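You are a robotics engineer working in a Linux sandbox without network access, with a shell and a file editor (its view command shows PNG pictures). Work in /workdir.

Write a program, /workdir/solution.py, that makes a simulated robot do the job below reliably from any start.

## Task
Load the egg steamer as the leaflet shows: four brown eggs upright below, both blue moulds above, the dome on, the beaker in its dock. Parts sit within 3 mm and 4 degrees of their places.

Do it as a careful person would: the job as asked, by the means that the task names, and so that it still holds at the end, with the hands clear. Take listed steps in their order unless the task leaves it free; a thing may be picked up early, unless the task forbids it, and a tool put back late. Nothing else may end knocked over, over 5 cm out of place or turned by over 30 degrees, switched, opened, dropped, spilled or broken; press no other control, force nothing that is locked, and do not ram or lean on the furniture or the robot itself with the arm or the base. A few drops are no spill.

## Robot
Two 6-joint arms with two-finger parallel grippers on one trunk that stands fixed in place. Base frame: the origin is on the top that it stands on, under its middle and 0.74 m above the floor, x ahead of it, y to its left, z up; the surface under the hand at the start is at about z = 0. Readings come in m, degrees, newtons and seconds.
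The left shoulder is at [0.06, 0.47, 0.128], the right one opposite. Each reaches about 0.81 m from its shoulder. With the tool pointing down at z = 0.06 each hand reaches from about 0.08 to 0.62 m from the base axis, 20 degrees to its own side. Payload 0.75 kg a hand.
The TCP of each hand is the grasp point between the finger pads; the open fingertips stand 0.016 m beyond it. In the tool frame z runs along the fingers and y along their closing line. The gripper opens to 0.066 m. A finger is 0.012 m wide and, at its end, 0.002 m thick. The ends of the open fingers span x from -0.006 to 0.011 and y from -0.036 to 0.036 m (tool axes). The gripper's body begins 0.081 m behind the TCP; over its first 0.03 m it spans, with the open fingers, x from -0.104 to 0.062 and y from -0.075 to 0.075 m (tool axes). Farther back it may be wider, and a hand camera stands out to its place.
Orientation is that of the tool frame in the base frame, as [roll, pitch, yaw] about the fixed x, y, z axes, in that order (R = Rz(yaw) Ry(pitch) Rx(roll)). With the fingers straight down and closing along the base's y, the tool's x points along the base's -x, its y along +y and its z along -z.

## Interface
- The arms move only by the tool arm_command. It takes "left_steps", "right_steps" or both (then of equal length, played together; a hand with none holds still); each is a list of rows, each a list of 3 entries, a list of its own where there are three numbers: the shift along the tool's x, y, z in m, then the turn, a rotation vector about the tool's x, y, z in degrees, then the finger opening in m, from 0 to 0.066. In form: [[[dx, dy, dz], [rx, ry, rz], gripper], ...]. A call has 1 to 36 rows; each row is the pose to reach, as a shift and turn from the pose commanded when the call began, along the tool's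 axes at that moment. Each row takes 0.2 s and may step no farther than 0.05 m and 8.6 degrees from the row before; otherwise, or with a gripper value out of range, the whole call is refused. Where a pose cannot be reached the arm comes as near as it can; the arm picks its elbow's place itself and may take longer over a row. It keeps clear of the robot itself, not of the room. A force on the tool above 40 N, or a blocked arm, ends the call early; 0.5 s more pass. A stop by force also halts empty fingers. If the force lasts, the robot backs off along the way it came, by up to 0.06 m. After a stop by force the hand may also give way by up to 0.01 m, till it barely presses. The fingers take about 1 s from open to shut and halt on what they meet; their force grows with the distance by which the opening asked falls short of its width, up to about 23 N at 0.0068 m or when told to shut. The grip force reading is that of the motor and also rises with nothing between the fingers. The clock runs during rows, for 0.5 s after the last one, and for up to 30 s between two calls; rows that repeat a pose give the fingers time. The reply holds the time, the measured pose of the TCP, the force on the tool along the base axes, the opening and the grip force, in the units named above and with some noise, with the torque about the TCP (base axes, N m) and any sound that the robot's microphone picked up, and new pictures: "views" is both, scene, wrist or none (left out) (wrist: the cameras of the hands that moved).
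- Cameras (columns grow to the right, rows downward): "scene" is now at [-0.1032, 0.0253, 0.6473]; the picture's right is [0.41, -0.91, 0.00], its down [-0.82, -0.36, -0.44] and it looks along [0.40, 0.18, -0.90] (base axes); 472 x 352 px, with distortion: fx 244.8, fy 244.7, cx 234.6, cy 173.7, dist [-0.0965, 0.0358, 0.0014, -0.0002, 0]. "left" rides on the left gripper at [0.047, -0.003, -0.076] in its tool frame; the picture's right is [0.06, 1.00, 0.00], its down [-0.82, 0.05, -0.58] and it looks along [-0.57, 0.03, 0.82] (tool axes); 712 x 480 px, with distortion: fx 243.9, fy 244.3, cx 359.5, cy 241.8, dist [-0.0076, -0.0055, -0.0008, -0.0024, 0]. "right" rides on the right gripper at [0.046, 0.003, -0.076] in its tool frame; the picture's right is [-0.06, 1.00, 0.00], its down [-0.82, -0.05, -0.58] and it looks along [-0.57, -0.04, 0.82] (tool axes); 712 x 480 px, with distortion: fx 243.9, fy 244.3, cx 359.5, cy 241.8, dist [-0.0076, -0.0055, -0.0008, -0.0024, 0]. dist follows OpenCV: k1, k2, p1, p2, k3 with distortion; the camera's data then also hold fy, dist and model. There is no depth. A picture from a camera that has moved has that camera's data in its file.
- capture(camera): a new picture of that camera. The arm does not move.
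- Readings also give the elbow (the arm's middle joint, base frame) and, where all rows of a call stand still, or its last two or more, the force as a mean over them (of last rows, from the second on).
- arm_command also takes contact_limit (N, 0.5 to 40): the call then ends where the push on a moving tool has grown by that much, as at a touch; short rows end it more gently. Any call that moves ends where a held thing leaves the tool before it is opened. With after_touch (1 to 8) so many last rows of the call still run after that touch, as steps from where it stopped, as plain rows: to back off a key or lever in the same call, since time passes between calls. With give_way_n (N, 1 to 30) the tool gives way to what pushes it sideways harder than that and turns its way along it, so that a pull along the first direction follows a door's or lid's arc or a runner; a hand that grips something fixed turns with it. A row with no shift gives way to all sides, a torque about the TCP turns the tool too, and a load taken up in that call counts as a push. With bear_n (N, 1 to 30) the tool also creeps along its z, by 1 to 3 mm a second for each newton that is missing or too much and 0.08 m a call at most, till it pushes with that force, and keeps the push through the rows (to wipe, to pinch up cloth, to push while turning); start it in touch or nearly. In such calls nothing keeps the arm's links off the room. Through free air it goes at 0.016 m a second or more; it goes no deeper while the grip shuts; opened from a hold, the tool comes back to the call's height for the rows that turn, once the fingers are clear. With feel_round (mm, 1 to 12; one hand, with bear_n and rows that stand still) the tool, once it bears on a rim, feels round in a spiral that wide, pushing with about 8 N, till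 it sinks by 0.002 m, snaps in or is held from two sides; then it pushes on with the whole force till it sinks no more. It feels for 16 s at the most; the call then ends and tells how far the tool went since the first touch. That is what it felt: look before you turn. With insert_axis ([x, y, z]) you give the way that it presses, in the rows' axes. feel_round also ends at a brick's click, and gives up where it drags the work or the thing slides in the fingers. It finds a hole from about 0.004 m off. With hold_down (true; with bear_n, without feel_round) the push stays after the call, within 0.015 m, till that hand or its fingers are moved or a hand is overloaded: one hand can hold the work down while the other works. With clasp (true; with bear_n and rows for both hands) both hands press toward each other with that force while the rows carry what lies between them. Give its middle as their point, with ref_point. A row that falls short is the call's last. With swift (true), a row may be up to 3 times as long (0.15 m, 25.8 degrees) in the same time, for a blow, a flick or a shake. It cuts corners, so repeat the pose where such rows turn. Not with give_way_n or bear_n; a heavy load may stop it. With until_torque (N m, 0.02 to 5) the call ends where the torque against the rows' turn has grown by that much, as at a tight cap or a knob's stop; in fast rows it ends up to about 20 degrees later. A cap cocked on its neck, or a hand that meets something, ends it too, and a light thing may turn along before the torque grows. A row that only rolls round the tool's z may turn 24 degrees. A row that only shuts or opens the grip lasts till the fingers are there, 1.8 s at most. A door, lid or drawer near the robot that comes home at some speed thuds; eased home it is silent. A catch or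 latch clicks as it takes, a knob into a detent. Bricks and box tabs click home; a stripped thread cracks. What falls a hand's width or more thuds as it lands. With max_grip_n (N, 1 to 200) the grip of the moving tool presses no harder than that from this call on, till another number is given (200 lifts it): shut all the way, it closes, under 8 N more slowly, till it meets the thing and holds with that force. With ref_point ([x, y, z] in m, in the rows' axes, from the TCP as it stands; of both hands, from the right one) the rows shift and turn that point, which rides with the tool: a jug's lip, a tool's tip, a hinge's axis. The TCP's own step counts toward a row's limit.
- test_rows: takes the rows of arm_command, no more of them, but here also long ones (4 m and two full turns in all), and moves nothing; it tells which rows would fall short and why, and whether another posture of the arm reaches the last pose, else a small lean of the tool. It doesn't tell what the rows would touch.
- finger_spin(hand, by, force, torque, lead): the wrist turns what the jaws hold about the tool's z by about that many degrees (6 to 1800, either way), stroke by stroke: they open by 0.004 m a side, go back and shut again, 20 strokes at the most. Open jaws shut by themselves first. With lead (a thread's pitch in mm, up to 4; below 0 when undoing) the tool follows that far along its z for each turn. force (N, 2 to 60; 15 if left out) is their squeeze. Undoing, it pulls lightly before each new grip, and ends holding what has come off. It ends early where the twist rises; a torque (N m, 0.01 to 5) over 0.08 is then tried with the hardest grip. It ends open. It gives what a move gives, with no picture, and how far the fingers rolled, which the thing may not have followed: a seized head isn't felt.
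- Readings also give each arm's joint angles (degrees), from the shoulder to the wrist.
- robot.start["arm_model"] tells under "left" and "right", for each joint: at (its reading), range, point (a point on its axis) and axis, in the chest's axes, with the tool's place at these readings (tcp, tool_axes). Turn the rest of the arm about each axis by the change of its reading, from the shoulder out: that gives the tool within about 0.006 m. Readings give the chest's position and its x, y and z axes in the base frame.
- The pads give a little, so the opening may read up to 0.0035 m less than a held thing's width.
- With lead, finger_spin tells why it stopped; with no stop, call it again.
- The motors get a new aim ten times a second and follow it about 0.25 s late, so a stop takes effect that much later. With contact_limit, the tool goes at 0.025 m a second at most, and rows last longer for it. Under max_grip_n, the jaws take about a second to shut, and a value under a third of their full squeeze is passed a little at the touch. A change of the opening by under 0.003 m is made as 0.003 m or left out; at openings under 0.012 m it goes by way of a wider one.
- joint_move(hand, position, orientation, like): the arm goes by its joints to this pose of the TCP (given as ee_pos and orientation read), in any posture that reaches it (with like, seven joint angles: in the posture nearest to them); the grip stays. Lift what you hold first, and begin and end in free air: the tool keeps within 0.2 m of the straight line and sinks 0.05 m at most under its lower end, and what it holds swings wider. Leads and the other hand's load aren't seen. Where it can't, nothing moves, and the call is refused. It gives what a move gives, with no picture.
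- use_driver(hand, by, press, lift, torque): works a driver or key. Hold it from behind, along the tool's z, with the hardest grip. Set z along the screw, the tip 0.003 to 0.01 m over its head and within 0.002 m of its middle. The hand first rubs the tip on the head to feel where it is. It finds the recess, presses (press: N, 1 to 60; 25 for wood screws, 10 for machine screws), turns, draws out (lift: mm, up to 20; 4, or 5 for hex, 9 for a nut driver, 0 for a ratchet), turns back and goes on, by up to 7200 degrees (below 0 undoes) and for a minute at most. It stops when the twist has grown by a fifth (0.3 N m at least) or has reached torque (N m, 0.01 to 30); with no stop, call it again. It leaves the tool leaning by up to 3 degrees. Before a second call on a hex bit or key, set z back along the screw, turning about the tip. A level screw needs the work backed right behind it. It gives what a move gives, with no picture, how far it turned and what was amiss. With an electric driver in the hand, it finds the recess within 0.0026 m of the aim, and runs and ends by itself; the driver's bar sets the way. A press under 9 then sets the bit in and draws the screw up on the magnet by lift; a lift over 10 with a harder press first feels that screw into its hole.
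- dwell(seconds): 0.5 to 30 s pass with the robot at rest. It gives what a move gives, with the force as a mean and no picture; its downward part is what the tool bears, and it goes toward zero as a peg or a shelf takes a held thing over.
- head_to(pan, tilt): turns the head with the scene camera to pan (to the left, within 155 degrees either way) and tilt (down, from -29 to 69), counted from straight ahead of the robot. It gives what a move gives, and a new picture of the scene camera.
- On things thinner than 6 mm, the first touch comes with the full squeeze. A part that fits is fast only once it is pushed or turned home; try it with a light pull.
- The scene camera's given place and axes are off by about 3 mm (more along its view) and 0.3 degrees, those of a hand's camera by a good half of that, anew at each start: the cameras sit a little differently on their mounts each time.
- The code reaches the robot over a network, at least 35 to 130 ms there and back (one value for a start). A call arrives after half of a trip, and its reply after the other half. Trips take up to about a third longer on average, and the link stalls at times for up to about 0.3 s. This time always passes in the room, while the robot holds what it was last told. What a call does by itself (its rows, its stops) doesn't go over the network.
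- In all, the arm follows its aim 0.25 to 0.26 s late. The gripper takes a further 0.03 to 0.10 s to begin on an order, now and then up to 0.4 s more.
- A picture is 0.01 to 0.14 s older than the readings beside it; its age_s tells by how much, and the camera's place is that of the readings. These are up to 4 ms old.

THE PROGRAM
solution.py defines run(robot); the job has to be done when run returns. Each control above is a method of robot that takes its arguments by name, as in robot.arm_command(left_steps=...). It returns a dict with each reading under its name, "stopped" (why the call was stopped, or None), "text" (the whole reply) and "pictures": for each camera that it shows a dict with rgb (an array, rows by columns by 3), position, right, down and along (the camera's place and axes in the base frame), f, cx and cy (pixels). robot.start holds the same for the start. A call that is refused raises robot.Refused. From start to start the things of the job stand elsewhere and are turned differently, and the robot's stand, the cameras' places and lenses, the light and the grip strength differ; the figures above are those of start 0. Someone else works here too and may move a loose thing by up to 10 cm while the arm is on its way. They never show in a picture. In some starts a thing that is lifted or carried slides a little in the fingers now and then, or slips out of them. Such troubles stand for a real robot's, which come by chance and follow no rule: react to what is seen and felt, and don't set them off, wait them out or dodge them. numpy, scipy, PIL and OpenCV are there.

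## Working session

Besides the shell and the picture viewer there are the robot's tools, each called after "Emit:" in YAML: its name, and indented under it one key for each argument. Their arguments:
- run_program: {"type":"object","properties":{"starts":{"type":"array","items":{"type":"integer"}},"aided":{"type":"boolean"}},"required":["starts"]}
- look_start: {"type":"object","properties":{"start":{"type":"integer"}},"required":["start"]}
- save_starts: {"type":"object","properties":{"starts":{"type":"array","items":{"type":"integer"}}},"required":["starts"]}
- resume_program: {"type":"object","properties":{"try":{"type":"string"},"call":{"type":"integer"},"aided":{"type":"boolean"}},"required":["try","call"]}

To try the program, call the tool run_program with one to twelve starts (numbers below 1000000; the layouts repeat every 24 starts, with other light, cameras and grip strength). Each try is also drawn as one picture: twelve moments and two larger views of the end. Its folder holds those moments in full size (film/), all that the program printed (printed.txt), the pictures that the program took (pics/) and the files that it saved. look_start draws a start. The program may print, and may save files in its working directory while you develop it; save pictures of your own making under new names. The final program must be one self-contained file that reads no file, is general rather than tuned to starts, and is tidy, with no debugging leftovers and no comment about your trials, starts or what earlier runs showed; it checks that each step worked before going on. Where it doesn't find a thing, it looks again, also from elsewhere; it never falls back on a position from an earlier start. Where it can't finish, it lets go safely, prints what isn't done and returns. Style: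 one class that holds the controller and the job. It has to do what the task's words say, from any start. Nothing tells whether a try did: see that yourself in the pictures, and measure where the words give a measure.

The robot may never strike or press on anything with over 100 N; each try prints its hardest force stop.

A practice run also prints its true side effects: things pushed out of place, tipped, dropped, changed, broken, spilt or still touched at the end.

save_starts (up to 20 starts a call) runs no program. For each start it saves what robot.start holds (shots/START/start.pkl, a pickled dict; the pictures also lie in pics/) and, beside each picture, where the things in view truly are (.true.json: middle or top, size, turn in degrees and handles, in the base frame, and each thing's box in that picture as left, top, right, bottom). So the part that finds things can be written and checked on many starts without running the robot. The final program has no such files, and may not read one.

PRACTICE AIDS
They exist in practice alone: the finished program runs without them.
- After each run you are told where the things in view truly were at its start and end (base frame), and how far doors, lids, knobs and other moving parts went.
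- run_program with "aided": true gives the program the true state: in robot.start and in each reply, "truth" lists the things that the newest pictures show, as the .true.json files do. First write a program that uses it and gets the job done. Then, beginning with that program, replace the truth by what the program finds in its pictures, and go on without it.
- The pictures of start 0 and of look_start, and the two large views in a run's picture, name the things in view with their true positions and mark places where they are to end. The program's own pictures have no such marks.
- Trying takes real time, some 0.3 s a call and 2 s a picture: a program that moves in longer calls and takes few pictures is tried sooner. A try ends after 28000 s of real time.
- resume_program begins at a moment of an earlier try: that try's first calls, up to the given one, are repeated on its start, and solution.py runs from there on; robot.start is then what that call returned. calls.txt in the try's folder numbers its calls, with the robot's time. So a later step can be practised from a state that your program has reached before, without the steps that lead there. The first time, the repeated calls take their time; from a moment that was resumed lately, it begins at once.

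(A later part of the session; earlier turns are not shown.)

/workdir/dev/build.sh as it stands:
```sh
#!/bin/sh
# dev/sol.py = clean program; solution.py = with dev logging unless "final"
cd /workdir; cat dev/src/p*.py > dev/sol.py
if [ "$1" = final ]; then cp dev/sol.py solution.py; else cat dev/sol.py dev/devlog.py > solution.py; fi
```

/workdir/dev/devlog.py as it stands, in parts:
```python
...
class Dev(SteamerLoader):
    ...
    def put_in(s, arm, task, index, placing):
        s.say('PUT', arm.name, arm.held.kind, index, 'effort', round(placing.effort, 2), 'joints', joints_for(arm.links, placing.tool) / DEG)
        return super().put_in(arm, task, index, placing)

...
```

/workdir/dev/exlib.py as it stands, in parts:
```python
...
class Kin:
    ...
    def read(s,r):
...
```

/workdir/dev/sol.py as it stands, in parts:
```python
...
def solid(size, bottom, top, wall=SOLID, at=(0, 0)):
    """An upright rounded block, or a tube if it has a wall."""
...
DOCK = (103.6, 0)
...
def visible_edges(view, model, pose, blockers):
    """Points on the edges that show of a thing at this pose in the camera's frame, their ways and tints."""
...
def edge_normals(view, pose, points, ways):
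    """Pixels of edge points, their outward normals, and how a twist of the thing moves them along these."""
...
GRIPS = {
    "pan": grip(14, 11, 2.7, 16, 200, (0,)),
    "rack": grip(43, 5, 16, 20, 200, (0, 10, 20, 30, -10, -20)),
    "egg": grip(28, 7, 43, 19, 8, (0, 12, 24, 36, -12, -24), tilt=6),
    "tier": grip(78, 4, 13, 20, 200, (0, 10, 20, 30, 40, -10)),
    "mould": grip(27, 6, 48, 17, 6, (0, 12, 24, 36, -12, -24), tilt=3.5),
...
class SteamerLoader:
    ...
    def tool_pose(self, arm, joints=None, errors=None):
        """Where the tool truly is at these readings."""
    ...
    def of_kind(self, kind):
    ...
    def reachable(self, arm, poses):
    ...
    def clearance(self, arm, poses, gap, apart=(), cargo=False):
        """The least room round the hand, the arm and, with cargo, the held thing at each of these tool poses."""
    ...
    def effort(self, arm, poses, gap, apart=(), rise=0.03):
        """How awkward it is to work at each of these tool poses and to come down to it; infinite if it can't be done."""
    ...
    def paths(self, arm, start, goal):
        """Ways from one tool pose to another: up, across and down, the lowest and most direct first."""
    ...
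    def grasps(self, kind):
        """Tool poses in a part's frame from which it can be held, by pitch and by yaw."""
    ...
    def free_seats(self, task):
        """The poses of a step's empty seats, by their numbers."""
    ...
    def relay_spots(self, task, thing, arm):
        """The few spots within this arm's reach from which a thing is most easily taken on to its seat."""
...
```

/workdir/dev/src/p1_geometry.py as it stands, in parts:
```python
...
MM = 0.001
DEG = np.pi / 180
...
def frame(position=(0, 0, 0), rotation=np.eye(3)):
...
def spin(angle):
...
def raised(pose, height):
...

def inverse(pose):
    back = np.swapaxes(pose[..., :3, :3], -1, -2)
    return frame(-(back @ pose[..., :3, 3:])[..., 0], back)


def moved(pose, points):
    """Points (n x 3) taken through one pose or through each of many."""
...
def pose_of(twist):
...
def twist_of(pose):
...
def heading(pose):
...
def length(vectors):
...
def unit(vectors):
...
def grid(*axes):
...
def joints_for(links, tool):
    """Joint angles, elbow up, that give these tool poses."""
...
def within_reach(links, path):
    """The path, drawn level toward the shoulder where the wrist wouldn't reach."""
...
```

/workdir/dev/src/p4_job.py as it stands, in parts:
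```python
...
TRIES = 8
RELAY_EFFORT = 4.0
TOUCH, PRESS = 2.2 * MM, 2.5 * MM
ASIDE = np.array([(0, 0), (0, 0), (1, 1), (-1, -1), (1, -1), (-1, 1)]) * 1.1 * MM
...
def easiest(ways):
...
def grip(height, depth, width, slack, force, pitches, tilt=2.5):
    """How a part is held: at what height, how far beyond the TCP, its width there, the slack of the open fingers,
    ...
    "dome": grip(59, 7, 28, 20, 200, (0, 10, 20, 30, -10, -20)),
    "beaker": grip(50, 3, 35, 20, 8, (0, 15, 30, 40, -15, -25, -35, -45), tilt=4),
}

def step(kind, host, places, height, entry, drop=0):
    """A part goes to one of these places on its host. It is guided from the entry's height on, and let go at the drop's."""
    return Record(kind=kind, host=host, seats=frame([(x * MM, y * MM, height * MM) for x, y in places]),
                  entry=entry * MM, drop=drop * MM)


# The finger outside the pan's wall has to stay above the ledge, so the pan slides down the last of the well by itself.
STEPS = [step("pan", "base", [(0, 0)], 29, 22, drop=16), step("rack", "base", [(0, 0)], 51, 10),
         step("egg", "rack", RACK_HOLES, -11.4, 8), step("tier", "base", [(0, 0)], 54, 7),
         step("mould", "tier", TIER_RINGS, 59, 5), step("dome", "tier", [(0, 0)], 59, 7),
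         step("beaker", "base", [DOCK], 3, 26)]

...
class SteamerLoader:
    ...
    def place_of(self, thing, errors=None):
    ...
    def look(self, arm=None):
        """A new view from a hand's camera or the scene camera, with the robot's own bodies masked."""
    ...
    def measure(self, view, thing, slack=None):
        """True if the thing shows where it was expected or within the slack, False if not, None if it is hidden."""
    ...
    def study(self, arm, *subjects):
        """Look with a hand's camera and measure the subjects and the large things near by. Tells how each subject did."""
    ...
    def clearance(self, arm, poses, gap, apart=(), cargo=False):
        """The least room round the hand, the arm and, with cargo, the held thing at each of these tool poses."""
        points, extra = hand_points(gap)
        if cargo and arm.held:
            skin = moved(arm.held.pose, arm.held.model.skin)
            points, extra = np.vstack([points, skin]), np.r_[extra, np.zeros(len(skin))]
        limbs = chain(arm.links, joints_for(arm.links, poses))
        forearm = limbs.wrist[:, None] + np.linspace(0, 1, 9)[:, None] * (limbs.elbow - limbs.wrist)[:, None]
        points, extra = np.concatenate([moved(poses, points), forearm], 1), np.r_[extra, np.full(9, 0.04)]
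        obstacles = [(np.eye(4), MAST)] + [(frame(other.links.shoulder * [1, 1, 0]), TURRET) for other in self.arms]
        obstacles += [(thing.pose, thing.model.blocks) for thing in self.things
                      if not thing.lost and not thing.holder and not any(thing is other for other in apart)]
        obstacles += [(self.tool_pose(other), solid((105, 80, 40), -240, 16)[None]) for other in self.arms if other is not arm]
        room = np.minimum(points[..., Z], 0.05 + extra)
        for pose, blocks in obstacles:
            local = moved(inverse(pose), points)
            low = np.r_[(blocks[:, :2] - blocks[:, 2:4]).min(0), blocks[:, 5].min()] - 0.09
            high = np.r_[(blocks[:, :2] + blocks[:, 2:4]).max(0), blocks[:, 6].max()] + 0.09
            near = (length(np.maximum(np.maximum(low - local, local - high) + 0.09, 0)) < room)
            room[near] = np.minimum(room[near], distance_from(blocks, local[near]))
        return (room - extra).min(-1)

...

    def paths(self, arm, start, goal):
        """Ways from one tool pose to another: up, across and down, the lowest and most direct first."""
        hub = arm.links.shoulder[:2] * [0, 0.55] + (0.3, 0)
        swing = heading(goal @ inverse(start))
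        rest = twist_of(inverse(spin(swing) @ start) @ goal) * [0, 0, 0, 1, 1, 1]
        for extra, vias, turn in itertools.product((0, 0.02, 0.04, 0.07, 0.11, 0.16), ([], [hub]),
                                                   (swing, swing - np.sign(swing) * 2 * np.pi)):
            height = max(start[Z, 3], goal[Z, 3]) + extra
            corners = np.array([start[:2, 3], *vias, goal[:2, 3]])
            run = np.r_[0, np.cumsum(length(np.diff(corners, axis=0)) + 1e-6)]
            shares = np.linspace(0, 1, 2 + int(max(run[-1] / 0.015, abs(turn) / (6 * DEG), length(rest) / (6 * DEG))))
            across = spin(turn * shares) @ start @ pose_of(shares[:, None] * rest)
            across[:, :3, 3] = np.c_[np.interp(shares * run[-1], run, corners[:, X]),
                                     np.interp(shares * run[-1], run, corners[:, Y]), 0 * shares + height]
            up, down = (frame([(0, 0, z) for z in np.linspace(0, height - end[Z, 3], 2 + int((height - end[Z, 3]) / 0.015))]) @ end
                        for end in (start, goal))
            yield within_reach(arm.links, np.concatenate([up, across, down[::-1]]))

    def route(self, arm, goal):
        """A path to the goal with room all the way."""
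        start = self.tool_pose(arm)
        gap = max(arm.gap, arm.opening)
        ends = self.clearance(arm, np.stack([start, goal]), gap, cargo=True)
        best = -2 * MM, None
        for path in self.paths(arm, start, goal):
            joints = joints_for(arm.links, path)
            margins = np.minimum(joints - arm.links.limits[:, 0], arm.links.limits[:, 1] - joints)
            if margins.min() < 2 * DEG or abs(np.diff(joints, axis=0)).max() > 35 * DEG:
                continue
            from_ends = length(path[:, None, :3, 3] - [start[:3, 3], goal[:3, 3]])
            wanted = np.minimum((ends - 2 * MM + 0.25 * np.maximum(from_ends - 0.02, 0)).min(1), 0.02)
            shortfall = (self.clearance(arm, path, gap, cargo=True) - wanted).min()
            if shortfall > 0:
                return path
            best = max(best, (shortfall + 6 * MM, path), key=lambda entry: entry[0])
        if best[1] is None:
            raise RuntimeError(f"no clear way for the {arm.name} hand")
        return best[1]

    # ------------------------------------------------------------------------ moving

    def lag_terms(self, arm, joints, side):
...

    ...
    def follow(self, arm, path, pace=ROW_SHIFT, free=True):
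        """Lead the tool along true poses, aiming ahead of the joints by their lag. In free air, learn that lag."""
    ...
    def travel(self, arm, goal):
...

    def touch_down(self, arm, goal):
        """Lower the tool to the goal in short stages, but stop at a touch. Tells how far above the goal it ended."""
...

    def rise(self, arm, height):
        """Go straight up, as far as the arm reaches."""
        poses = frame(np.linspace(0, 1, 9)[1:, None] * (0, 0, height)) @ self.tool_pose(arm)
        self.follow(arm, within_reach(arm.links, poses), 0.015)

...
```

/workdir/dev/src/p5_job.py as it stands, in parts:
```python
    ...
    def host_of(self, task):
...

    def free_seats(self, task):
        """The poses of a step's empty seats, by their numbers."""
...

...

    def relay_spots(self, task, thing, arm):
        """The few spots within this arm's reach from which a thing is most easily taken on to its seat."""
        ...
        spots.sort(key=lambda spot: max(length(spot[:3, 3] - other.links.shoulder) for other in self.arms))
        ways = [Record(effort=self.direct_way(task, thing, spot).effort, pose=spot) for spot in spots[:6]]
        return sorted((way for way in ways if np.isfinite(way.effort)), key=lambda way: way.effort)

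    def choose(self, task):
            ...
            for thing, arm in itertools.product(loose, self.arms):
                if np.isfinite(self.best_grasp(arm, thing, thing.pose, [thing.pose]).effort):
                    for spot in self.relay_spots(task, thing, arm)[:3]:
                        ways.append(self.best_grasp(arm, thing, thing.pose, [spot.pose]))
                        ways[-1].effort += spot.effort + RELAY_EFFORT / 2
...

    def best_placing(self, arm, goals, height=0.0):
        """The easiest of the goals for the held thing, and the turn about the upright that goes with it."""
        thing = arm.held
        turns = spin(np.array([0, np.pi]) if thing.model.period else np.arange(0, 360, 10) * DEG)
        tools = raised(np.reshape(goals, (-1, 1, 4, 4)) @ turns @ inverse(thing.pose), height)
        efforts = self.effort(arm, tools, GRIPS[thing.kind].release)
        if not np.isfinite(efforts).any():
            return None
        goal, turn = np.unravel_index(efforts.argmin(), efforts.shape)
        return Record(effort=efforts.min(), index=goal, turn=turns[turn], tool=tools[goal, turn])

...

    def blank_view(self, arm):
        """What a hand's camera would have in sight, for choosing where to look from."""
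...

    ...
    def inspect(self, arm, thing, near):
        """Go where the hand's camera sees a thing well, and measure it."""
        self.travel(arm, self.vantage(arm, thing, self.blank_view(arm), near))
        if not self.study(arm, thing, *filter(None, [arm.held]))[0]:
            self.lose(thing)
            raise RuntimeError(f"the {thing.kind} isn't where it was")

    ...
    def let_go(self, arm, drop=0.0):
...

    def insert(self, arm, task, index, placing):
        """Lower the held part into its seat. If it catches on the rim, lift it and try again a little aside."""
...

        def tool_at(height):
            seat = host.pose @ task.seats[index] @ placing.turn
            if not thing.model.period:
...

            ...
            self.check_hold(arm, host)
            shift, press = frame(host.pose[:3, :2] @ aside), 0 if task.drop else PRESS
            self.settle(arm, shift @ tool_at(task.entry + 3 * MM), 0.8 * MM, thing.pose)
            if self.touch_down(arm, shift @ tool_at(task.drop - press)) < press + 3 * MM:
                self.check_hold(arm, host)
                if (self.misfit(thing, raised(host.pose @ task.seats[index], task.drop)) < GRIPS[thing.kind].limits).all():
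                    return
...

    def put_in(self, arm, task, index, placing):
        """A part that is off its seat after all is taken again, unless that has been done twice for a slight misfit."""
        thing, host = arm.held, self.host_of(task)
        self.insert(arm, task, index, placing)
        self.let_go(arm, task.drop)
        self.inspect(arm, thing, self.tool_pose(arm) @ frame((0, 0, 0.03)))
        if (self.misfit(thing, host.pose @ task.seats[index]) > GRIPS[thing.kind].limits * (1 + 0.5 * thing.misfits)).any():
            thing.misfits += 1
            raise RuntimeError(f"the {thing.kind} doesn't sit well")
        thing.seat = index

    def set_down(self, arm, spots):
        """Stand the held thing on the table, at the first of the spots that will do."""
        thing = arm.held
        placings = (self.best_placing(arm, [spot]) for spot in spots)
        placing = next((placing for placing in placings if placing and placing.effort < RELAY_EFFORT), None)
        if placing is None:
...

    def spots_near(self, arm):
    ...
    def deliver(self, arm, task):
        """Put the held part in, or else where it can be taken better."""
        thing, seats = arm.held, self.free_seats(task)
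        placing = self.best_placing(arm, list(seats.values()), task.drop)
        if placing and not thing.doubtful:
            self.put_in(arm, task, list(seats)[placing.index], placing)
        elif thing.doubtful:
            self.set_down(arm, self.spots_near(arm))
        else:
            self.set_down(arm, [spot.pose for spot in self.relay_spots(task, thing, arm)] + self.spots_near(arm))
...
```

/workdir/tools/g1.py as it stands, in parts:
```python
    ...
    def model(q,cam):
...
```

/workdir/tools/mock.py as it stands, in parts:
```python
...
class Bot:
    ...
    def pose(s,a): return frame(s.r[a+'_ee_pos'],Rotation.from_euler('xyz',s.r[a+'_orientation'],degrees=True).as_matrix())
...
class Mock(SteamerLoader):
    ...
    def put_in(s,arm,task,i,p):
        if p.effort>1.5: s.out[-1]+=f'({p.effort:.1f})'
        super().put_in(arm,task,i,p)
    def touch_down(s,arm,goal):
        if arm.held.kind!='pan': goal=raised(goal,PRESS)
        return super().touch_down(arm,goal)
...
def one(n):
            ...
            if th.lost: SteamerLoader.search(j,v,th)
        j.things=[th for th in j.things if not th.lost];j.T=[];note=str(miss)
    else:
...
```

```bash
cd /workdir/tools; cat > m2.py <<'E'
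from mock import *
import mock,traceback
class M2(Mock):
    def choose(s,task):
        w=super().choose(task)
        if task.kind=='beaker':
            print('choose',w.effort,w.arm.name,w.thing.pose[:3,3],'seat',s.free_seats(task)[0][:3,3],file=sys.stderr)
            for arm in s.arms:
                g=s.grasps('beaker');E=s.effort(arm,s.free_seats(task)[0]@g,GRIPS['beaker'].release,[w.thing]);print(arm.name,'place',E.min(1),'pick',s.effort(arm,w.thing.pose@g,.055,[w.thing]).min(1),file=sys.stderr)
            s.n=getattr(s,'n',0)+1
            if s.n>2: raise SystemExit
        return w
    def route(s,arm,goal):
        try: return super().route(arm,goal)
        except RuntimeError: print(arm.joints/DEG,joints_for(arm.links,goal)/DEG,s.tool_pose(arm)[:3,3],goal[:3,3],''.join(traceback.format_stack()[-4:-1]),file=sys.stderr);raise
mock.Mock=M2
print(one(int(sys.argv[1])))
E
export OMP_NUM_THREADS=1 OPENBLAS_NUM_THREADS=1; python m2.py 0 & python m2.py 2 2>&1 | cat; wait
```

```text
0 ['leaflet', 'holder'] pan rack egg egg12 egg egg tier10 mould mould dome beaker25 [no clear way for the left hand]  top0.25 14s 
choose 4.120915770934087 left [0.17 0.09 0.  ] seat [0.38 0.06 0.  ]
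left place [inf inf  3. inf inf inf inf inf] pick [0.   0.   0.44 0.97 0.   0.   0.   0.02]
right place [inf inf inf inf inf inf inf 0.9] pick [ inf 0.   0.01 0.47 0.91 0.62 0.64 0.72]
choose 4.176967591474986 left [ 0.06 -0.09  0.  ] seat [0.38 0.06 0.  ]
left place [inf inf  3. inf inf inf inf inf] pick [0.85 1.03 0.49 0.71 1.07 0.55 0.58 0.66]
right place [ inf  inf 0.3  0.42  inf 1.83 0.9  0.9 ] pick [inf inf inf inf inf inf inf inf]
choose 3.8016187224649167 left [ 0.16 -0.03  0.  ] seat [0.38 0.06 0.  ]
left place [inf inf  3. inf inf inf inf inf] pick [0.   0.   0.12 0.73 0.23 0.34 0.39 0.46]
right place [ inf  inf 0.3  0.42  inf 1.83 0.9  0.9 ] pick [inf inf inf inf inf inf inf inf]choose 1.0575702835865237 left [0.13 0.2  0.  ] seat [0.36 0.16 0.  ]
left place [ inf  inf 1.05 1.06  inf 0.58 0.16 0.29] pick [0.   0.01 0.64 1.09 0.   0.   0.   0.  ]
right place [ inf  inf  inf  inf  inf  inf  inf 1.94] pick [ inf  inf  inf 0.31  inf  inf 1.95 1.19]
[-54.92  37.14  61.83  15.05 101.06  37.36] [  0.   -31.29 110.85   0.   100.44   0.  ] [0.36 0.12 0.1 ] [0.25 0.47 0.27]   File "/workdir/dev/sol.py", line 1530, in finish
    self.park(arm)
  File "/workdir/dev/sol.py", line 1241, in park
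    self.travel(arm, arm.rest)
  File "/workdir/dev/sol.py", line 1203, in travel
    self.follow(arm, self.route(arm, goal))
```

```bash
cd /workdir; python - <<'E'
p='dev/src/p4_job.py';s=open(p).read()
s=s.replace("        obstacles += [(self.tool_pose(other), solid((105, 80, 40), -240, 16)[None]) for other in self.arms if other is not arm]\n","")
a=s.index("        for extra, vias, turn in itertools.product(");b=s.index("    def route(")
s=s[:a]+'''        for extra, level, vias, turn in itertools.product((0, 0.02, 0.04, 0.07, 0.11, 0.16), (True, False), ([], [hub]),
                                                          (swing, swing - np.sign(swing) * 2 * np.pi)):
            heights = extra + (np.full(2, max(start[Z, 3], goal[Z, 3])) if level else np.r_[start[Z, 3], goal[Z, 3]])
            corners = np.array([start[:2, 3], *vias, goal[:2, 3]])
            run = np.r_[0, np.cumsum(length(np.diff(corners, axis=0)) + 1e-6)]
            shares = np.linspace(0, 1, 2 + int(max(run[-1] / 0.015, abs(turn) / (6 * DEG), length(rest) / (6 * DEG))))
            across = spin(turn * shares) @ start @ pose_of(shares[:, None] * rest)
            across[:, :3, 3] = np.c_[np.interp(shares * run[-1], run, corners[:, X]),
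                                     np.interp(shares * run[-1], run, corners[:, Y]), np.interp(shares, (0, 1), heights)]
            up, down = (upward(end, height - end[Z, 3]) for end, height in zip((start, goal), heights))
            yield within_reach(arm.links, np.concatenate([up, across, down[::-1]]))

'''+s[b:]
s=s.replace('''        poses = frame(np.linspace(0, 1, 9)[1:, None] * (0, 0, height)) @ self.tool_pose(arm)
        self.follow(arm, within_reach(arm.links, poses), 0.015)''','''        self.follow(arm, within_reach(arm.links, upward(self.tool_pose(arm), height)), 0.015)''')
open(p,'w').write(s)
p='dev/src/p1_geometry.py';s=open(p).read()
s=s.replace('''def inverse(''','''def upward(pose, height):
    """Poses on the way straight up."""
    return frame(np.linspace(0, 1, 2 + int(height / 0.012))[:, None] * (0, 0, height)) @ pose


def inverse(''')
open(p,'w').write(s)
E
dev/build.sh; cd tools; python -c "
from mock import *
print(Mock(Bot(0)).arms[0].links)"; export OMP_NUM_THREADS=1 OPENBLAS_NUM_THREADS=1; timeout 570 python mock.py
```

```text
namespace(shoulder=array([0.06, 0.47, 0.13]), upper=array([0.06, 0.  , 0.3 ]), fore=np.float64(0.30003653110913014), hand=np.float64(0.19971887742524488), limits=array([[-3.05,  3.05],
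       [-1.82,  1.22],
       [ 0.03,  3.11],
       [-3.05,  3.05],
       [-1.83,  2.2 ],
       [-3.05,  3.05]]))
0 ['leaflet', 'holder'] pan rack egg egg12 egg egg tier10 mould mould dome beaker25  top0.25 15s 
1 ['leaflet', 'holder'] pan rack egg egg egg egg tier20 mould mould12 dome beaker25  top0.24 16s 
2  pan rack egg egg12 egg24 egg12 tier30 mould mould12 dome beakerR30  top0.24 13s 
3  pan rack egg egg egg12 egg36(1.9) tier30 mould mould dome beaker> beakerR30  top0.24 18s 
4  pan rack egg !room3 egg egg egg12 tier30 mould mould dome beakerR30  top0.25 13s 
5 ['leaflet', 'holder'] pan rack egg egg egg egg tier30 mould mould12 dome beaker25  top0.24 15s 
6  pan rack egg egg [no clear way for the left hand] egg [no clear way for the left hand] egg [no clear way for the left hand] egg [no clear way for the left hand] egg [no clear way for the left hand] egg [no clear way for the left hand] egg [no clear way for the left hand] egg [no clear way for the left hand] FAIL top0.14 16s 
7 ['leaflet', 'holder'] pan rack egg egg egg egg tier20 mould mould12 dome beaker25  top0.25 15s 
8 ['leaflet', 'holder'] pan rack egg egg egg egg tier20 mould mould12 dome beaker25  top0.25 15s 
9 ['leaflet', 'holder'] pan rack egg egg12 egg24 egg tier20 mould mould12 dome beaker25  top0.24 16s 
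10 ['leaflet', 'holder'] pan rack egg egg egg !room3 egg tier20 mould mould dome beaker25 [no clear way for the left hand]  top0.24 17s 
11 ['leaflet', 'holder'] pan rack egg egg egg12 egg tier20 mould mould12 dome beaker25  top0.24 16s 
12  pan rack egg egg egg [no clear way for the left hand] egg [no clear way for the left hand] egg [no clear way for the left hand] egg [no clear way for the left hand] egg [no clear way for the left hand] egg [no clear way for the left hand] egg [no clear way for the left hand] egg [no clear way for the left hand] FAIL top0.17 13s 
13  pan rack egg egg egg egg12 tier30 mould12 mould12 dome beakerR30  top0.24 13s 
14 ['leaflet', 'holder'] pan rack egg egg egg egg tier10 mould12 mould12 dome beaker25  top0.25 17s 
15 ['leaflet', 'holder'] pan rack egg !room3 egg egg24 egg36(1.9) tier40 mould mould12 dome beakerR30  top0.24 16s 
16  pan rack egg egg12 egg12 egg12 tier30 mould mould12 dome beakerR30  top0.25 14s 
17 ['leaflet', 'holder'] pan rack egg egg egg egg tier30 mould mould dome beaker25  top0.24 17s 
18 ['leaflet', 'holder'] pan rack egg egg egg egg tier10 mould mould12 dome beaker25  top0.24 16s 
19  pan rack egg egg egg24 egg12 tier40 [no place to see the base from]> FAIL top0.18 11s 
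20 ['leaflet', 'holder'] pan rack egg egg egg !room3 egg tier20 mould mould dome beaker25  top0.24 15s 
21  pan rack egg egg !room3 egg eggR> egg tier30 mould12 mould12 dome beakerR30  top0.25 19s 
22  pan rack egg24 egg egg12 egg12 tier30 mould mould dome [there is no way to bring the beaker to its place] FAIL top0.24 47s 
23  pan rack egg egg12 egg egg12 tier40 [no place to see the base from]> [there is no room to set the tier down] FAIL top0.18 9s 
```

```bash
cd /workdir/tools; cat > m2.py <<'E'
from mock import *
import mock,traceback
def say(*a): print(*a,file=sys.stderr)
class M2(Mock):
    def choose(s,task):
        try: return super().choose(task)
        except RuntimeError:
            t=[x for x in s.of_kind(task.kind) if x.seat is None][0];seat=list(s.free_seats(task).values())[0];say(t.pose[:3,3],'seat',seat[:3,3],heading(seat)/DEG,[(x.kind,x.pose[:2,3]) for x in s.things if x.kind in('leaflet','holder')])
            for arm in s.arms:
                g=s.grasps(t.kind);say(arm.name,'place',s.effort(arm,seat@g,GRIPS[t.kind].release,[t]).min(1),s.reachable(arm,seat@g).sum(1),'pick',s.effort(arm,t.pose@g,.055,[t]).min(1),[(x.effort,x.pose[:2,3]) for x in s.relay_spots(task,t,arm)])
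            raise SystemExit
    def vantage(s,arm,thing,view,near):
        try: return super().vantage(arm,thing,view,near)
        except RuntimeError: say('vantage',near[:3,3],joints_for(arm.links,near)/DEG,joints_for(arm.links,raised(near,.03))/DEG);raise SystemExit
    def route(s,arm,goal):
        try: return super().route(arm,goal)
        except RuntimeError:
            say(arm.joints/DEG,joints_for(arm.links,goal)/DEG,s.tool_pose(arm)[:3,3],goal[:3,3],[f.name for f in traceback.extract_stack()[-4:-1]])
            for p in list(s.paths(arm,s.tool_pose(arm),goal))[::10]:
                q=joints_for(arm.links,p);c=s.clearance(arm,p,max(arm.gap,arm.opening),cargo=True);say(len(p),'lim',np.minimum(q-arm.links.limits[:,0],arm.links.limits[:,1]-q).min(0)/DEG,'jump',abs(np.diff(q,axis=0)).max()/DEG,'room',c[0]*1e3,c.min()*1e3,c.argmin(),c[-1]*1e3)
            raise SystemExit
mock.Mock=M2
print(one(int(sys.argv[1])))
E
export OMP_NUM_THREADS=1 OPENBLAS_NUM_THREADS=1; for n in 6 10 19 22; do (python m2.py $n > /tmp/m$n.txt 2>&1 &) ; done; sleep 50; for n in 6 10 19 22; do echo == $n; cat /tmp/m$n.txt; done
```

```text
== 6
[-85.59  22.78  73.3    0.    83.92  15.41] [-91.4   50.02  40.05  -0.    89.94   9.6 ] [0.1  0.   0.15] [ 0.05 -0.1   0.08] ['take', 'take', 'travel']
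19 lim [ 83.6   19.98  37.15 175.    27.94 159.59] jump 7.709903774881542 room 13.298354366650742 -6.450531385197628 11 10.99101746892451
65 lim [ 83.6   19.98  37.15 175.    25.81 116.07] jump 6.898378305316783 room 13.298354366650742 -13.935845976716744 56 10.99101746892451
19 lim [ 83.6   19.98  37.15 175.    30.61 159.59] jump 5.302680015470778 room 13.298354366650742 -4.016541355286662 10 10.99101746892451
67 lim [ 83.6   19.98  37.15 175.    28.31 116.07] jump 7.0683315456366325 room 13.298354366650742 -4.625251512655931 60 10.99101746892451
45 lim [ 83.6   19.98  37.15 175.     9.61 159.59] jump 4.467163073179142 room 13.298354366650742 -30.484683305305524 28 10.99101746892451
== 10
[-47.88 -17.15 141.33   4.32  80.51   8.48] [-57.    38.97  56.97  15.87 103.46  40.06] [0.16 0.38 0.08] [0.36 0.11 0.11] ['insert', 'inspect', 'travel']
30 lim [118.    31.03  36.67 159.13  22.54 134.94] jump 5.788082709404473 room 14.140558195180892 -13.662056031299477 19 33.15810122172097
34 lim [118.    31.03  36.67 158.87  19.15 133.94] jump 5.883701204512809 room 14.140558195180892 -22.34090078715839 20 33.15810122172097
34 lim [118.    31.03  36.67 158.51  15.53 132.82] jump 6.702205667964987 room 14.140558195180892 -9.591694513087242 20 33.15810122172097
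39 lim [118.    30.71  36.67 157.7    9.45 130.8 ] jump 7.532923829500965 room 14.140558195180892 -11.083333333333764 21 33.15810122172097
56 lim [118.    30.13  36.67 155.37  -3.03 126.44] jump 6.581697165947123 room 14.140558195180892 14.140558195180892 0 33.15810122172097
== 19
vantage [0.37 0.15 0.14] [-38.83  -1.26 117.81 -32.74  30.36  48.82] [-38.83  -3.59 114.28 -28.14  35.42  43.35]
== 22
[0.16 0.21 0.  ] seat [0.46 0.18 0.  ] -7.0 [('leaflet', array([0.51, 0.21])), ('holder', array([ 0.26, -0.03]))]
left place [inf inf inf inf inf inf inf inf] [23 23 20 16 23 23 18 15] pick [0.   0.   0.57 1.09 0.   0.   0.   0.  ] []
right place [inf inf inf inf inf inf inf inf] [0 0 0 0 0 0 0 0] pick [ inf  inf  inf 0.67  inf  inf  inf 1.5 ] []
```

```bash
cd /workdir; python - <<'E'
p='dev/src/p4_job.py';s=open(p).read()
a=s.index("    def paths(");b=s.index("    # ------------------------------------------------------------------------ moving")
s=s[:a]+'''    def paths(self, arm, start, goal):
        """Ways from one tool pose to another: up, across and down, the lowest and most direct first."""
        swing = heading(goal @ inverse(start))
        rest = twist_of(inverse(spin(swing) @ start) @ goal) * [0, 0, 0, 1, 1, 1]
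        middle, sideways = (start + goal)[:3, 3] / 2, unit(np.cross((0, 0, 1), (goal - start)[:3, 3]))
        options = itertools.product((0, 0.02, 0.04, 0.07, 0.11, 0.16), (0, 0.04, -0.04, 0.09, -0.09, 0.16, -0.16), (True, False))
        for extra, bulge, level in sorted(options, key=lambda option: option[0] + 0.7 * abs(option[1])):
            heights = extra + (np.full(2, max(start[Z, 3], goal[Z, 3])) if level else np.r_[start[Z, 3], goal[Z, 3]])
            up, down = (upward(end, height - end[Z, 3]) for end, height in zip((start, goal), heights))
            for turn in (swing, swing - np.sign(swing) * 2 * np.pi)[:1 + (abs(swing) > 45 * DEG)]:
                run = length(goal[:3, 3] - start[:3, 3]) + 2 * abs(bulge)
                shares = np.linspace(0, 1, 2 + int(max(run / 0.015, abs(turn) / (6 * DEG), length(rest) / (6 * DEG))))[:, None]
                across = spin(turn * shares[:, 0]) @ start @ pose_of(shares * rest)
                across[:, :3, 3] = ((1 - shares) * up[-1, :3, 3] + shares * down[-1, :3, 3]
                                    + 4 * shares * (1 - shares) * bulge * sideways)
                yield within_reach(arm.links, np.concatenate([up, across, down[::-1]]))

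    def route(self, arm, goal):
        """A path to the goal with room all the way, or else the best one that is nowhere tighter than at its ends."""
        start = self.tool_pose(arm)
        gap = max(arm.gap, arm.opening)
        ends = self.clearance(arm, np.stack([start, goal]), gap, cargo=True)
        best = -0.02, None
        for path in self.paths(arm, start, goal):
            joints = joints_for(arm.links, path)
            margins = np.minimum(joints - arm.links.limits[:, 0], arm.links.limits[:, 1] - joints)
            if margins.min() < 2 * DEG or abs(np.diff(joints, axis=0)).max() > 35 * DEG:
                continue
            from_ends = length(path[:, None, :3, 3] - [start[:3, 3], goal[:3, 3]])
            wanted = np.minimum((ends - 2 * MM + 0.25 * np.maximum(from_ends - 0.02, 0)).min(1), 0.02)
            for stride in (6, 1):
                room = self.clearance(arm, path[::stride], gap, cargo=True)
                shortfall = (room - wanted[::stride]).min()
                if shortfall <= best[0] or room.min() < min(ends.min() - 3 * MM, 5 * MM):
                    break
            else:
                best = shortfall, path
                if shortfall > 0:
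                    break
        if best[1] is None:
            raise RuntimeError(f"no clear way for the {arm.name} hand")
        return best[1]

'''.replace("middle, sideways = (start + goal)[:3, 3] / 2, unit(","sideways = unit(")+s[b:]
s=s.replace("grip(50, 3, 35, 20, 8, (0, 15, 30, 40, -15, -25, -35, -45), tilt=4)","grip(54, 9, 35.5, 20, 8, (0, 10, 20, 30, 40, 50, -10, -20, -30, -40), tilt=4)")
s=s.replace('''def step(kind, host, places, height, entry, drop=0):
    """A part goes to one of these places on its host. It is guided from the entry's height on, and let go at the drop's."""
    return Record(kind=kind, host=host, seats=frame([(x * MM, y * MM, height * MM) for x, y in places]),
                  entry=entry * MM, drop=drop * MM)


# The finger outside the pan's wall has to stay above the ledge, so the pan slides down the last of the well by itself.
''','''def step(kind, host, places, height, entry, drops=(0,)):
    """A part goes to one of these places on its host, which guides it from the entry's height on.

    Where the hand has no room to follow it all the way down, it slides the last bit, one of the drops, by itself.
    """
    return Record(kind=kind, host=host, seats=frame([(x * MM, y * MM, height * MM) for x, y in places]),
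                  entry=entry * MM, drops=np.array(drops) * MM)


''').replace("drop=16)","drops=[16])").replace('[DOCK], 3, 26)]','[DOCK], 3, 26, drops=[0, 8, 16])]')
open(p,'w').write(s)

p='dev/src/p5_job.py';s=open(p).read()
a=s.index("    def free_seats(");b=s.index("    def relay_spots(")
s=s[:a]+'''    def goals(self, task):
        """Where a step's part may be let go: over which empty seat, how far above it, and that pose."""
        taken = [thing.seat for thing in self.of_kind(task.kind)]
        return [Record(seat=index, drop=drop, pose=raised(self.host_of(task).pose @ seat, drop))
                for index, seat in enumerate(task.seats) if index not in taken for drop in task.drops]

    def best_grasp(self, arm, thing, start, goals):
        """The effort of the easiest way for this hand to take a thing from a pose to one of the goals, and its grasp."""
        hold, grasps = GRIPS[thing.kind], self.grasps(thing.kind)
        picks = start @ grasps
        total = self.effort(arm, picks, hold.width + hold.slack, [thing]) + np.where(abs(picks[..., Z, Y]) < 0.25, 0, np.inf)
        if np.isfinite(total).any():
            turns = spin(np.array([0, np.pi] if thing.model.period else [0]))[:, None, None]
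            placing = np.min([self.effort(arm, goal.pose @ turns @ grasps, hold.release, [thing]) + DROP_EFFORT * goal.drop
                              for goal in goals], (0, 1))
            total += (placing if thing.model.period else placing.min(1, keepdims=True)) + 2.5 * hold.pitches[:, None] ** 2
        best = np.unravel_index(total.argmin(), total.shape)
        return Record(effort=total[best] + (not arm.calibrated), grasp=grasps[best], arm=arm, thing=thing)

    def direct_way(self, task, thing, start):
        return easiest(self.best_grasp(arm, thing, start, self.goals(task)) for arm in self.arms)

'''+s[b:]
s=s.replace("ways = [Record(effort=self.direct_way(task, thing, spot).effort, pose=spot) for","ways = [Record(effort=self.direct_way(task, thing, spot).effort, pose=spot, drop=0.0) for")
s=s.replace("self.best_grasp(arm, thing, thing.pose, [thing.pose]).effort","self.best_grasp(arm, thing, thing.pose, [Record(pose=thing.pose, drop=0.0)]).effort")
s=s.replace("self.best_grasp(arm, thing, thing.pose, [spot.pose])","self.best_grasp(arm, thing, thing.pose, [spot])")
a=s.index("    def best_placing(");b=s.index("    def blank_view(")
s=s[:a]+'''    def best_placing(self, arm, pose):
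        """The easiest way to bring the held thing to a pose: its turn about the upright, and the tool's pose."""
        thing = arm.held
        turns = spin(np.array([0, np.pi]) if thing.model.period else np.arange(0, 360, 7.5) * DEG)
        tools = pose @ turns @ inverse(thing.pose)
        efforts = self.effort(arm, tools, GRIPS[thing.kind].release)
        return Record(effort=efforts.min(), turn=turns[efforts.argmin()], tool=tools[efforts.argmin()])

    def vantage(self, arm, thing, near):
        """A pose about the one given from which the hand's camera sees the thing well, if there is one."""
        view = self.blank_view(arm)
        steps = (-0.16, -0.1, -0.05, 0, 0.05, 0.1, 0.16)
        shifts = grid(steps, steps, (0.03, 0.06, 0.1))
        shifts = shifts[np.argsort(length(shifts))]
        poses = frame(shifts) @ near
        able = self.reachable(arm, poses)
        able[able] = self.clearance(arm, poses[able], arm.opening, cargo=True) > 0.015
        others = [other for other in self.things if other is not thing and not other.lost
                  and (other is arm.held or length(self.place_of(other)[:2, 3] - thing.pose[:2, 3]) < 0.15)]
        best = -np.inf, None
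        for pose, shift in list(zip(poses[able], shifts[able]))[:70]:
            blockers = [(inverse(pose @ other.pose if other is arm.held else other.pose) @ thing.pose, other.model.blocks)
                        for other in others]
            relative = inverse(pose @ arm.mount) @ thing.pose
            points, ways, _ = visible_edges(view, thing.model, relative, blockers)
            if len(points) >= 30:
                slopes = edge_normals(view, relative, points, ways)[2] * np.repeat([MM, DEG], 3)
                off_centre = 1 - unit(moved(relative, points).mean(0))[Z]
                score = np.linalg.slogdet(slopes.T @ slopes + np.eye(6))[1] - 12 * length(shift) - 16 * off_centre
                best = max(best, (score, pose), key=lambda entry: entry[0])
        return best[1]

'''+s[b:]
s=s.replace('''        """Go where the hand's camera sees a thing well, and measure it."""
        self.travel(arm, self.vantage(arm, thing, self.blank_view(arm), near))
        if not self.study(arm, thing, *filter(None, [arm.held]))[0]:
''','''        """Go where the hand's camera sees a thing well, and measure it; failing such a place, use the scene camera."""
        vantage = self.vantage(arm, thing, near)
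        if vantage is None:
            seen = self.measure(self.look(), thing)
        else:
            self.travel(arm, vantage)
            seen = self.study(arm, thing, *filter(None, [arm.held]))[0]
        if seen is False:
''')
s=s.replace("def insert(self, arm, task, index, placing):","def insert(self, arm, task, goal, placing):")
s=s.replace("seat = host.pose @ task.seats[index] @ placing.turn","seat = host.pose @ task.seats[goal.seat] @ placing.turn")
s=s.replace("0 if task.drop else PRESS","0 if goal.drop else PRESS").replace("tool_at(task.drop - press)","tool_at(goal.drop - press)")
s=s.replace("raised(host.pose @ task.seats[index], task.drop)","raised(host.pose @ task.seats[goal.seat], goal.drop)")
s=s.replace("def put_in(self, arm, task, index, placing):","def put_in(self, arm, task, goal, placing):").replace("self.insert(arm, task, index, placing)","self.insert(arm, task, goal, placing)")
s=s.replace("self.let_go(arm, task.drop)","self.let_go(arm, goal.drop)").replace("host.pose @ task.seats[index])","host.pose @ task.seats[goal.seat])").replace("thing.seat = index","thing.seat = goal.seat")
s=s.replace("placings = (self.best_placing(arm, [spot]) for spot in spots)","placings = (self.best_placing(arm, spot) for spot in spots)").replace("if placing and placing.effort < RELAY_EFFORT","if placing.effort < RELAY_EFFORT")
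s=s.replace('''        thing, seats = arm.held, self.free_seats(task)
        placing = self.best_placing(arm, list(seats.values()), task.drop)
        if placing and not thing.doubtful:
            self.put_in(arm, task, list(seats)[placing.index], placing)
        elif thing.doubtful:
            self.set_down(arm, self.spots_near(arm))
''','''        thing = arm.held
        goal, placing = min(((goal, self.best_placing(arm, goal.pose)) for goal in self.goals(task)),
                            key=lambda option: option[1].effort + DROP_EFFORT * option[0].drop)
        if thing.doubtful:
            self.set_down(arm, self.spots_near(arm))
        elif np.isfinite(placing.effort):
            self.put_in(arm, task, goal, placing)
''')
open(p,'w').write(s)
p='dev/src/p4_job.py';s=open(p).read()
s=s.replace("RELAY_EFFORT = 4.0\n","RELAY_EFFORT, DROP_EFFORT = 4.5, 0.05 / MM\n")
open(p,'w').write(s)
p='dev/devlog.py';s=open(p).read()
s=s.replace("arm.held.kind, index, 'effort'","arm.held.kind, index.seat, index.drop, 'effort'")
open(p,'w').write(s)
p='tools/mock.py';s=open(p).read()
s=s.replace("        if p.effort>1.5","        s.drop=i.drop\n        if task.kind=='beaker': s.out[-1]+=f'd{i.drop*1e3:.0f}'\n        if p.effort>1.5").replace("if arm.held.kind!='pan': goal","if not s.__dict__.pop('drop',0): goal").replace("note=str(miss)","note=''")
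s=s.replace("    def touch_down(","    def vantage(s,*a):\n        v=super().vantage(*a)\n        if v is None: s.out.append('(nv)')\n        return v\n    def touch_down(")
open(p,'w').write(s)
E
dev/build.sh; cd tools;  export OMP_NUM_THREADS=1 OPENBLAS_NUM_THREADS=1; timeout 570 python mock.py
```

```text
0  pan rack egg egg12 egg egg tier10 mould mould dome beaker30d0  top0.24 15s 
1  pan rack egg egg egg egg tier20 mould mould12 dome beaker30d0  top0.24 17s 
2  pan rack egg egg12 egg24 egg12 tier30 mould mould12 dome beakerR30d0  top0.24 17s 
3  pan rack egg egg egg12 egg36(1.9) tier30 mould mould dome beaker20d16(1.6)  top0.24 14s 
4  pan rack egg egg egg egg12 tier30 mould mould dome beakerR20d0  top0.25 17s 
5  pan rack egg egg egg egg tier30 mould mould12 dome beaker30d0  top0.24 17s 
6  pan rack egg egg egg egg12 tier40 mould mould12 dome beakerR30d0  top0.25 17s 
7  pan rack egg egg !room3 egg egg tier20 mould mould12 dome beaker30d0  top0.25 18s 
8  pan rack egg egg egg !room3 egg tier20 mould mould12 dome beaker30d0  top0.24 17s 
9  pan rack egg egg12 egg12 egg tier20 mould mould12 dome beaker30d0  top0.24 18s 
10  pan rack egg egg !room3 egg egg tier20 mould mould dome beaker30d0  top0.24 17s 
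11  pan rack egg egg egg12 egg tier20 mould mould12 dome beaker30d0  top0.24 16s 
12  pan rack egg egg egg eggR> egg tier30 mould mould dome beakerR50d0  top0.24 20s 
13  pan rack egg egg egg egg12 tier30 mould12 mould12 dome beakerR30d0  top0.24 16s 
14  pan rack egg !room3 egg egg egg tier10 mould12 mould12 dome beaker30d0  top0.24 18s 
15  pan rack egg egg egg24 egg36(1.9) tier40 mould mould12 dome beakerR30d0  top0.24 18s 
16  pan rack egg egg12 egg12 egg12 tier30 mould mould12 dome beakerR30d0  top0.25 15s 
17  pan rack egg !room3 egg egg egg tier30 mould mould dome beaker30d0  top0.24 19s 
18  pan rack egg egg egg egg tier10 mould mould12 dome beaker30d0  top0.25 17s 
19  pan rack egg egg egg24 egg12 tier40 mould mould12 dome beakerR20d0  top0.24 15s 
20  pan rack egg egg egg egg tier20 mould mould dome beaker30d0  top0.24 17s 
21  pan rack egg egg egg eggR> egg tier30 mould12 mould12 dome beakerR30d0  top0.25 20s 
22  pan rack egg24 egg egg12 egg12 tier30 mould mould dome beaker20d0(2.1)  top0.24 13s 
23  pan rack egg egg12 egg egg12 tier40 mould mould dome beaker40d0  top0.25 13s 
```

```bash
cd /workdir && ls && wc -l dev/src/* && cat dev/build.sh
```

```text
dev
pics
runs
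shots
solution.py
start0
tools
v
  190 dev/src/p1_geometry.py
  244 dev/src/p2_shapes.py
  268 dev/src/p3_vision.py
  549 dev/src/p4_job.py
  309 dev/src/p5_job.py
 1560 total
#!/bin/sh
# dev/sol.py = clean program; solution.py = with dev logging unless "final"
cd /workdir; cat dev/src/p*.py > dev/sol.py
if [ "$1" = final ]; then cp dev/sol.py solution.py; else cat dev/sol.py dev/devlog.py > solution.py; fi
```

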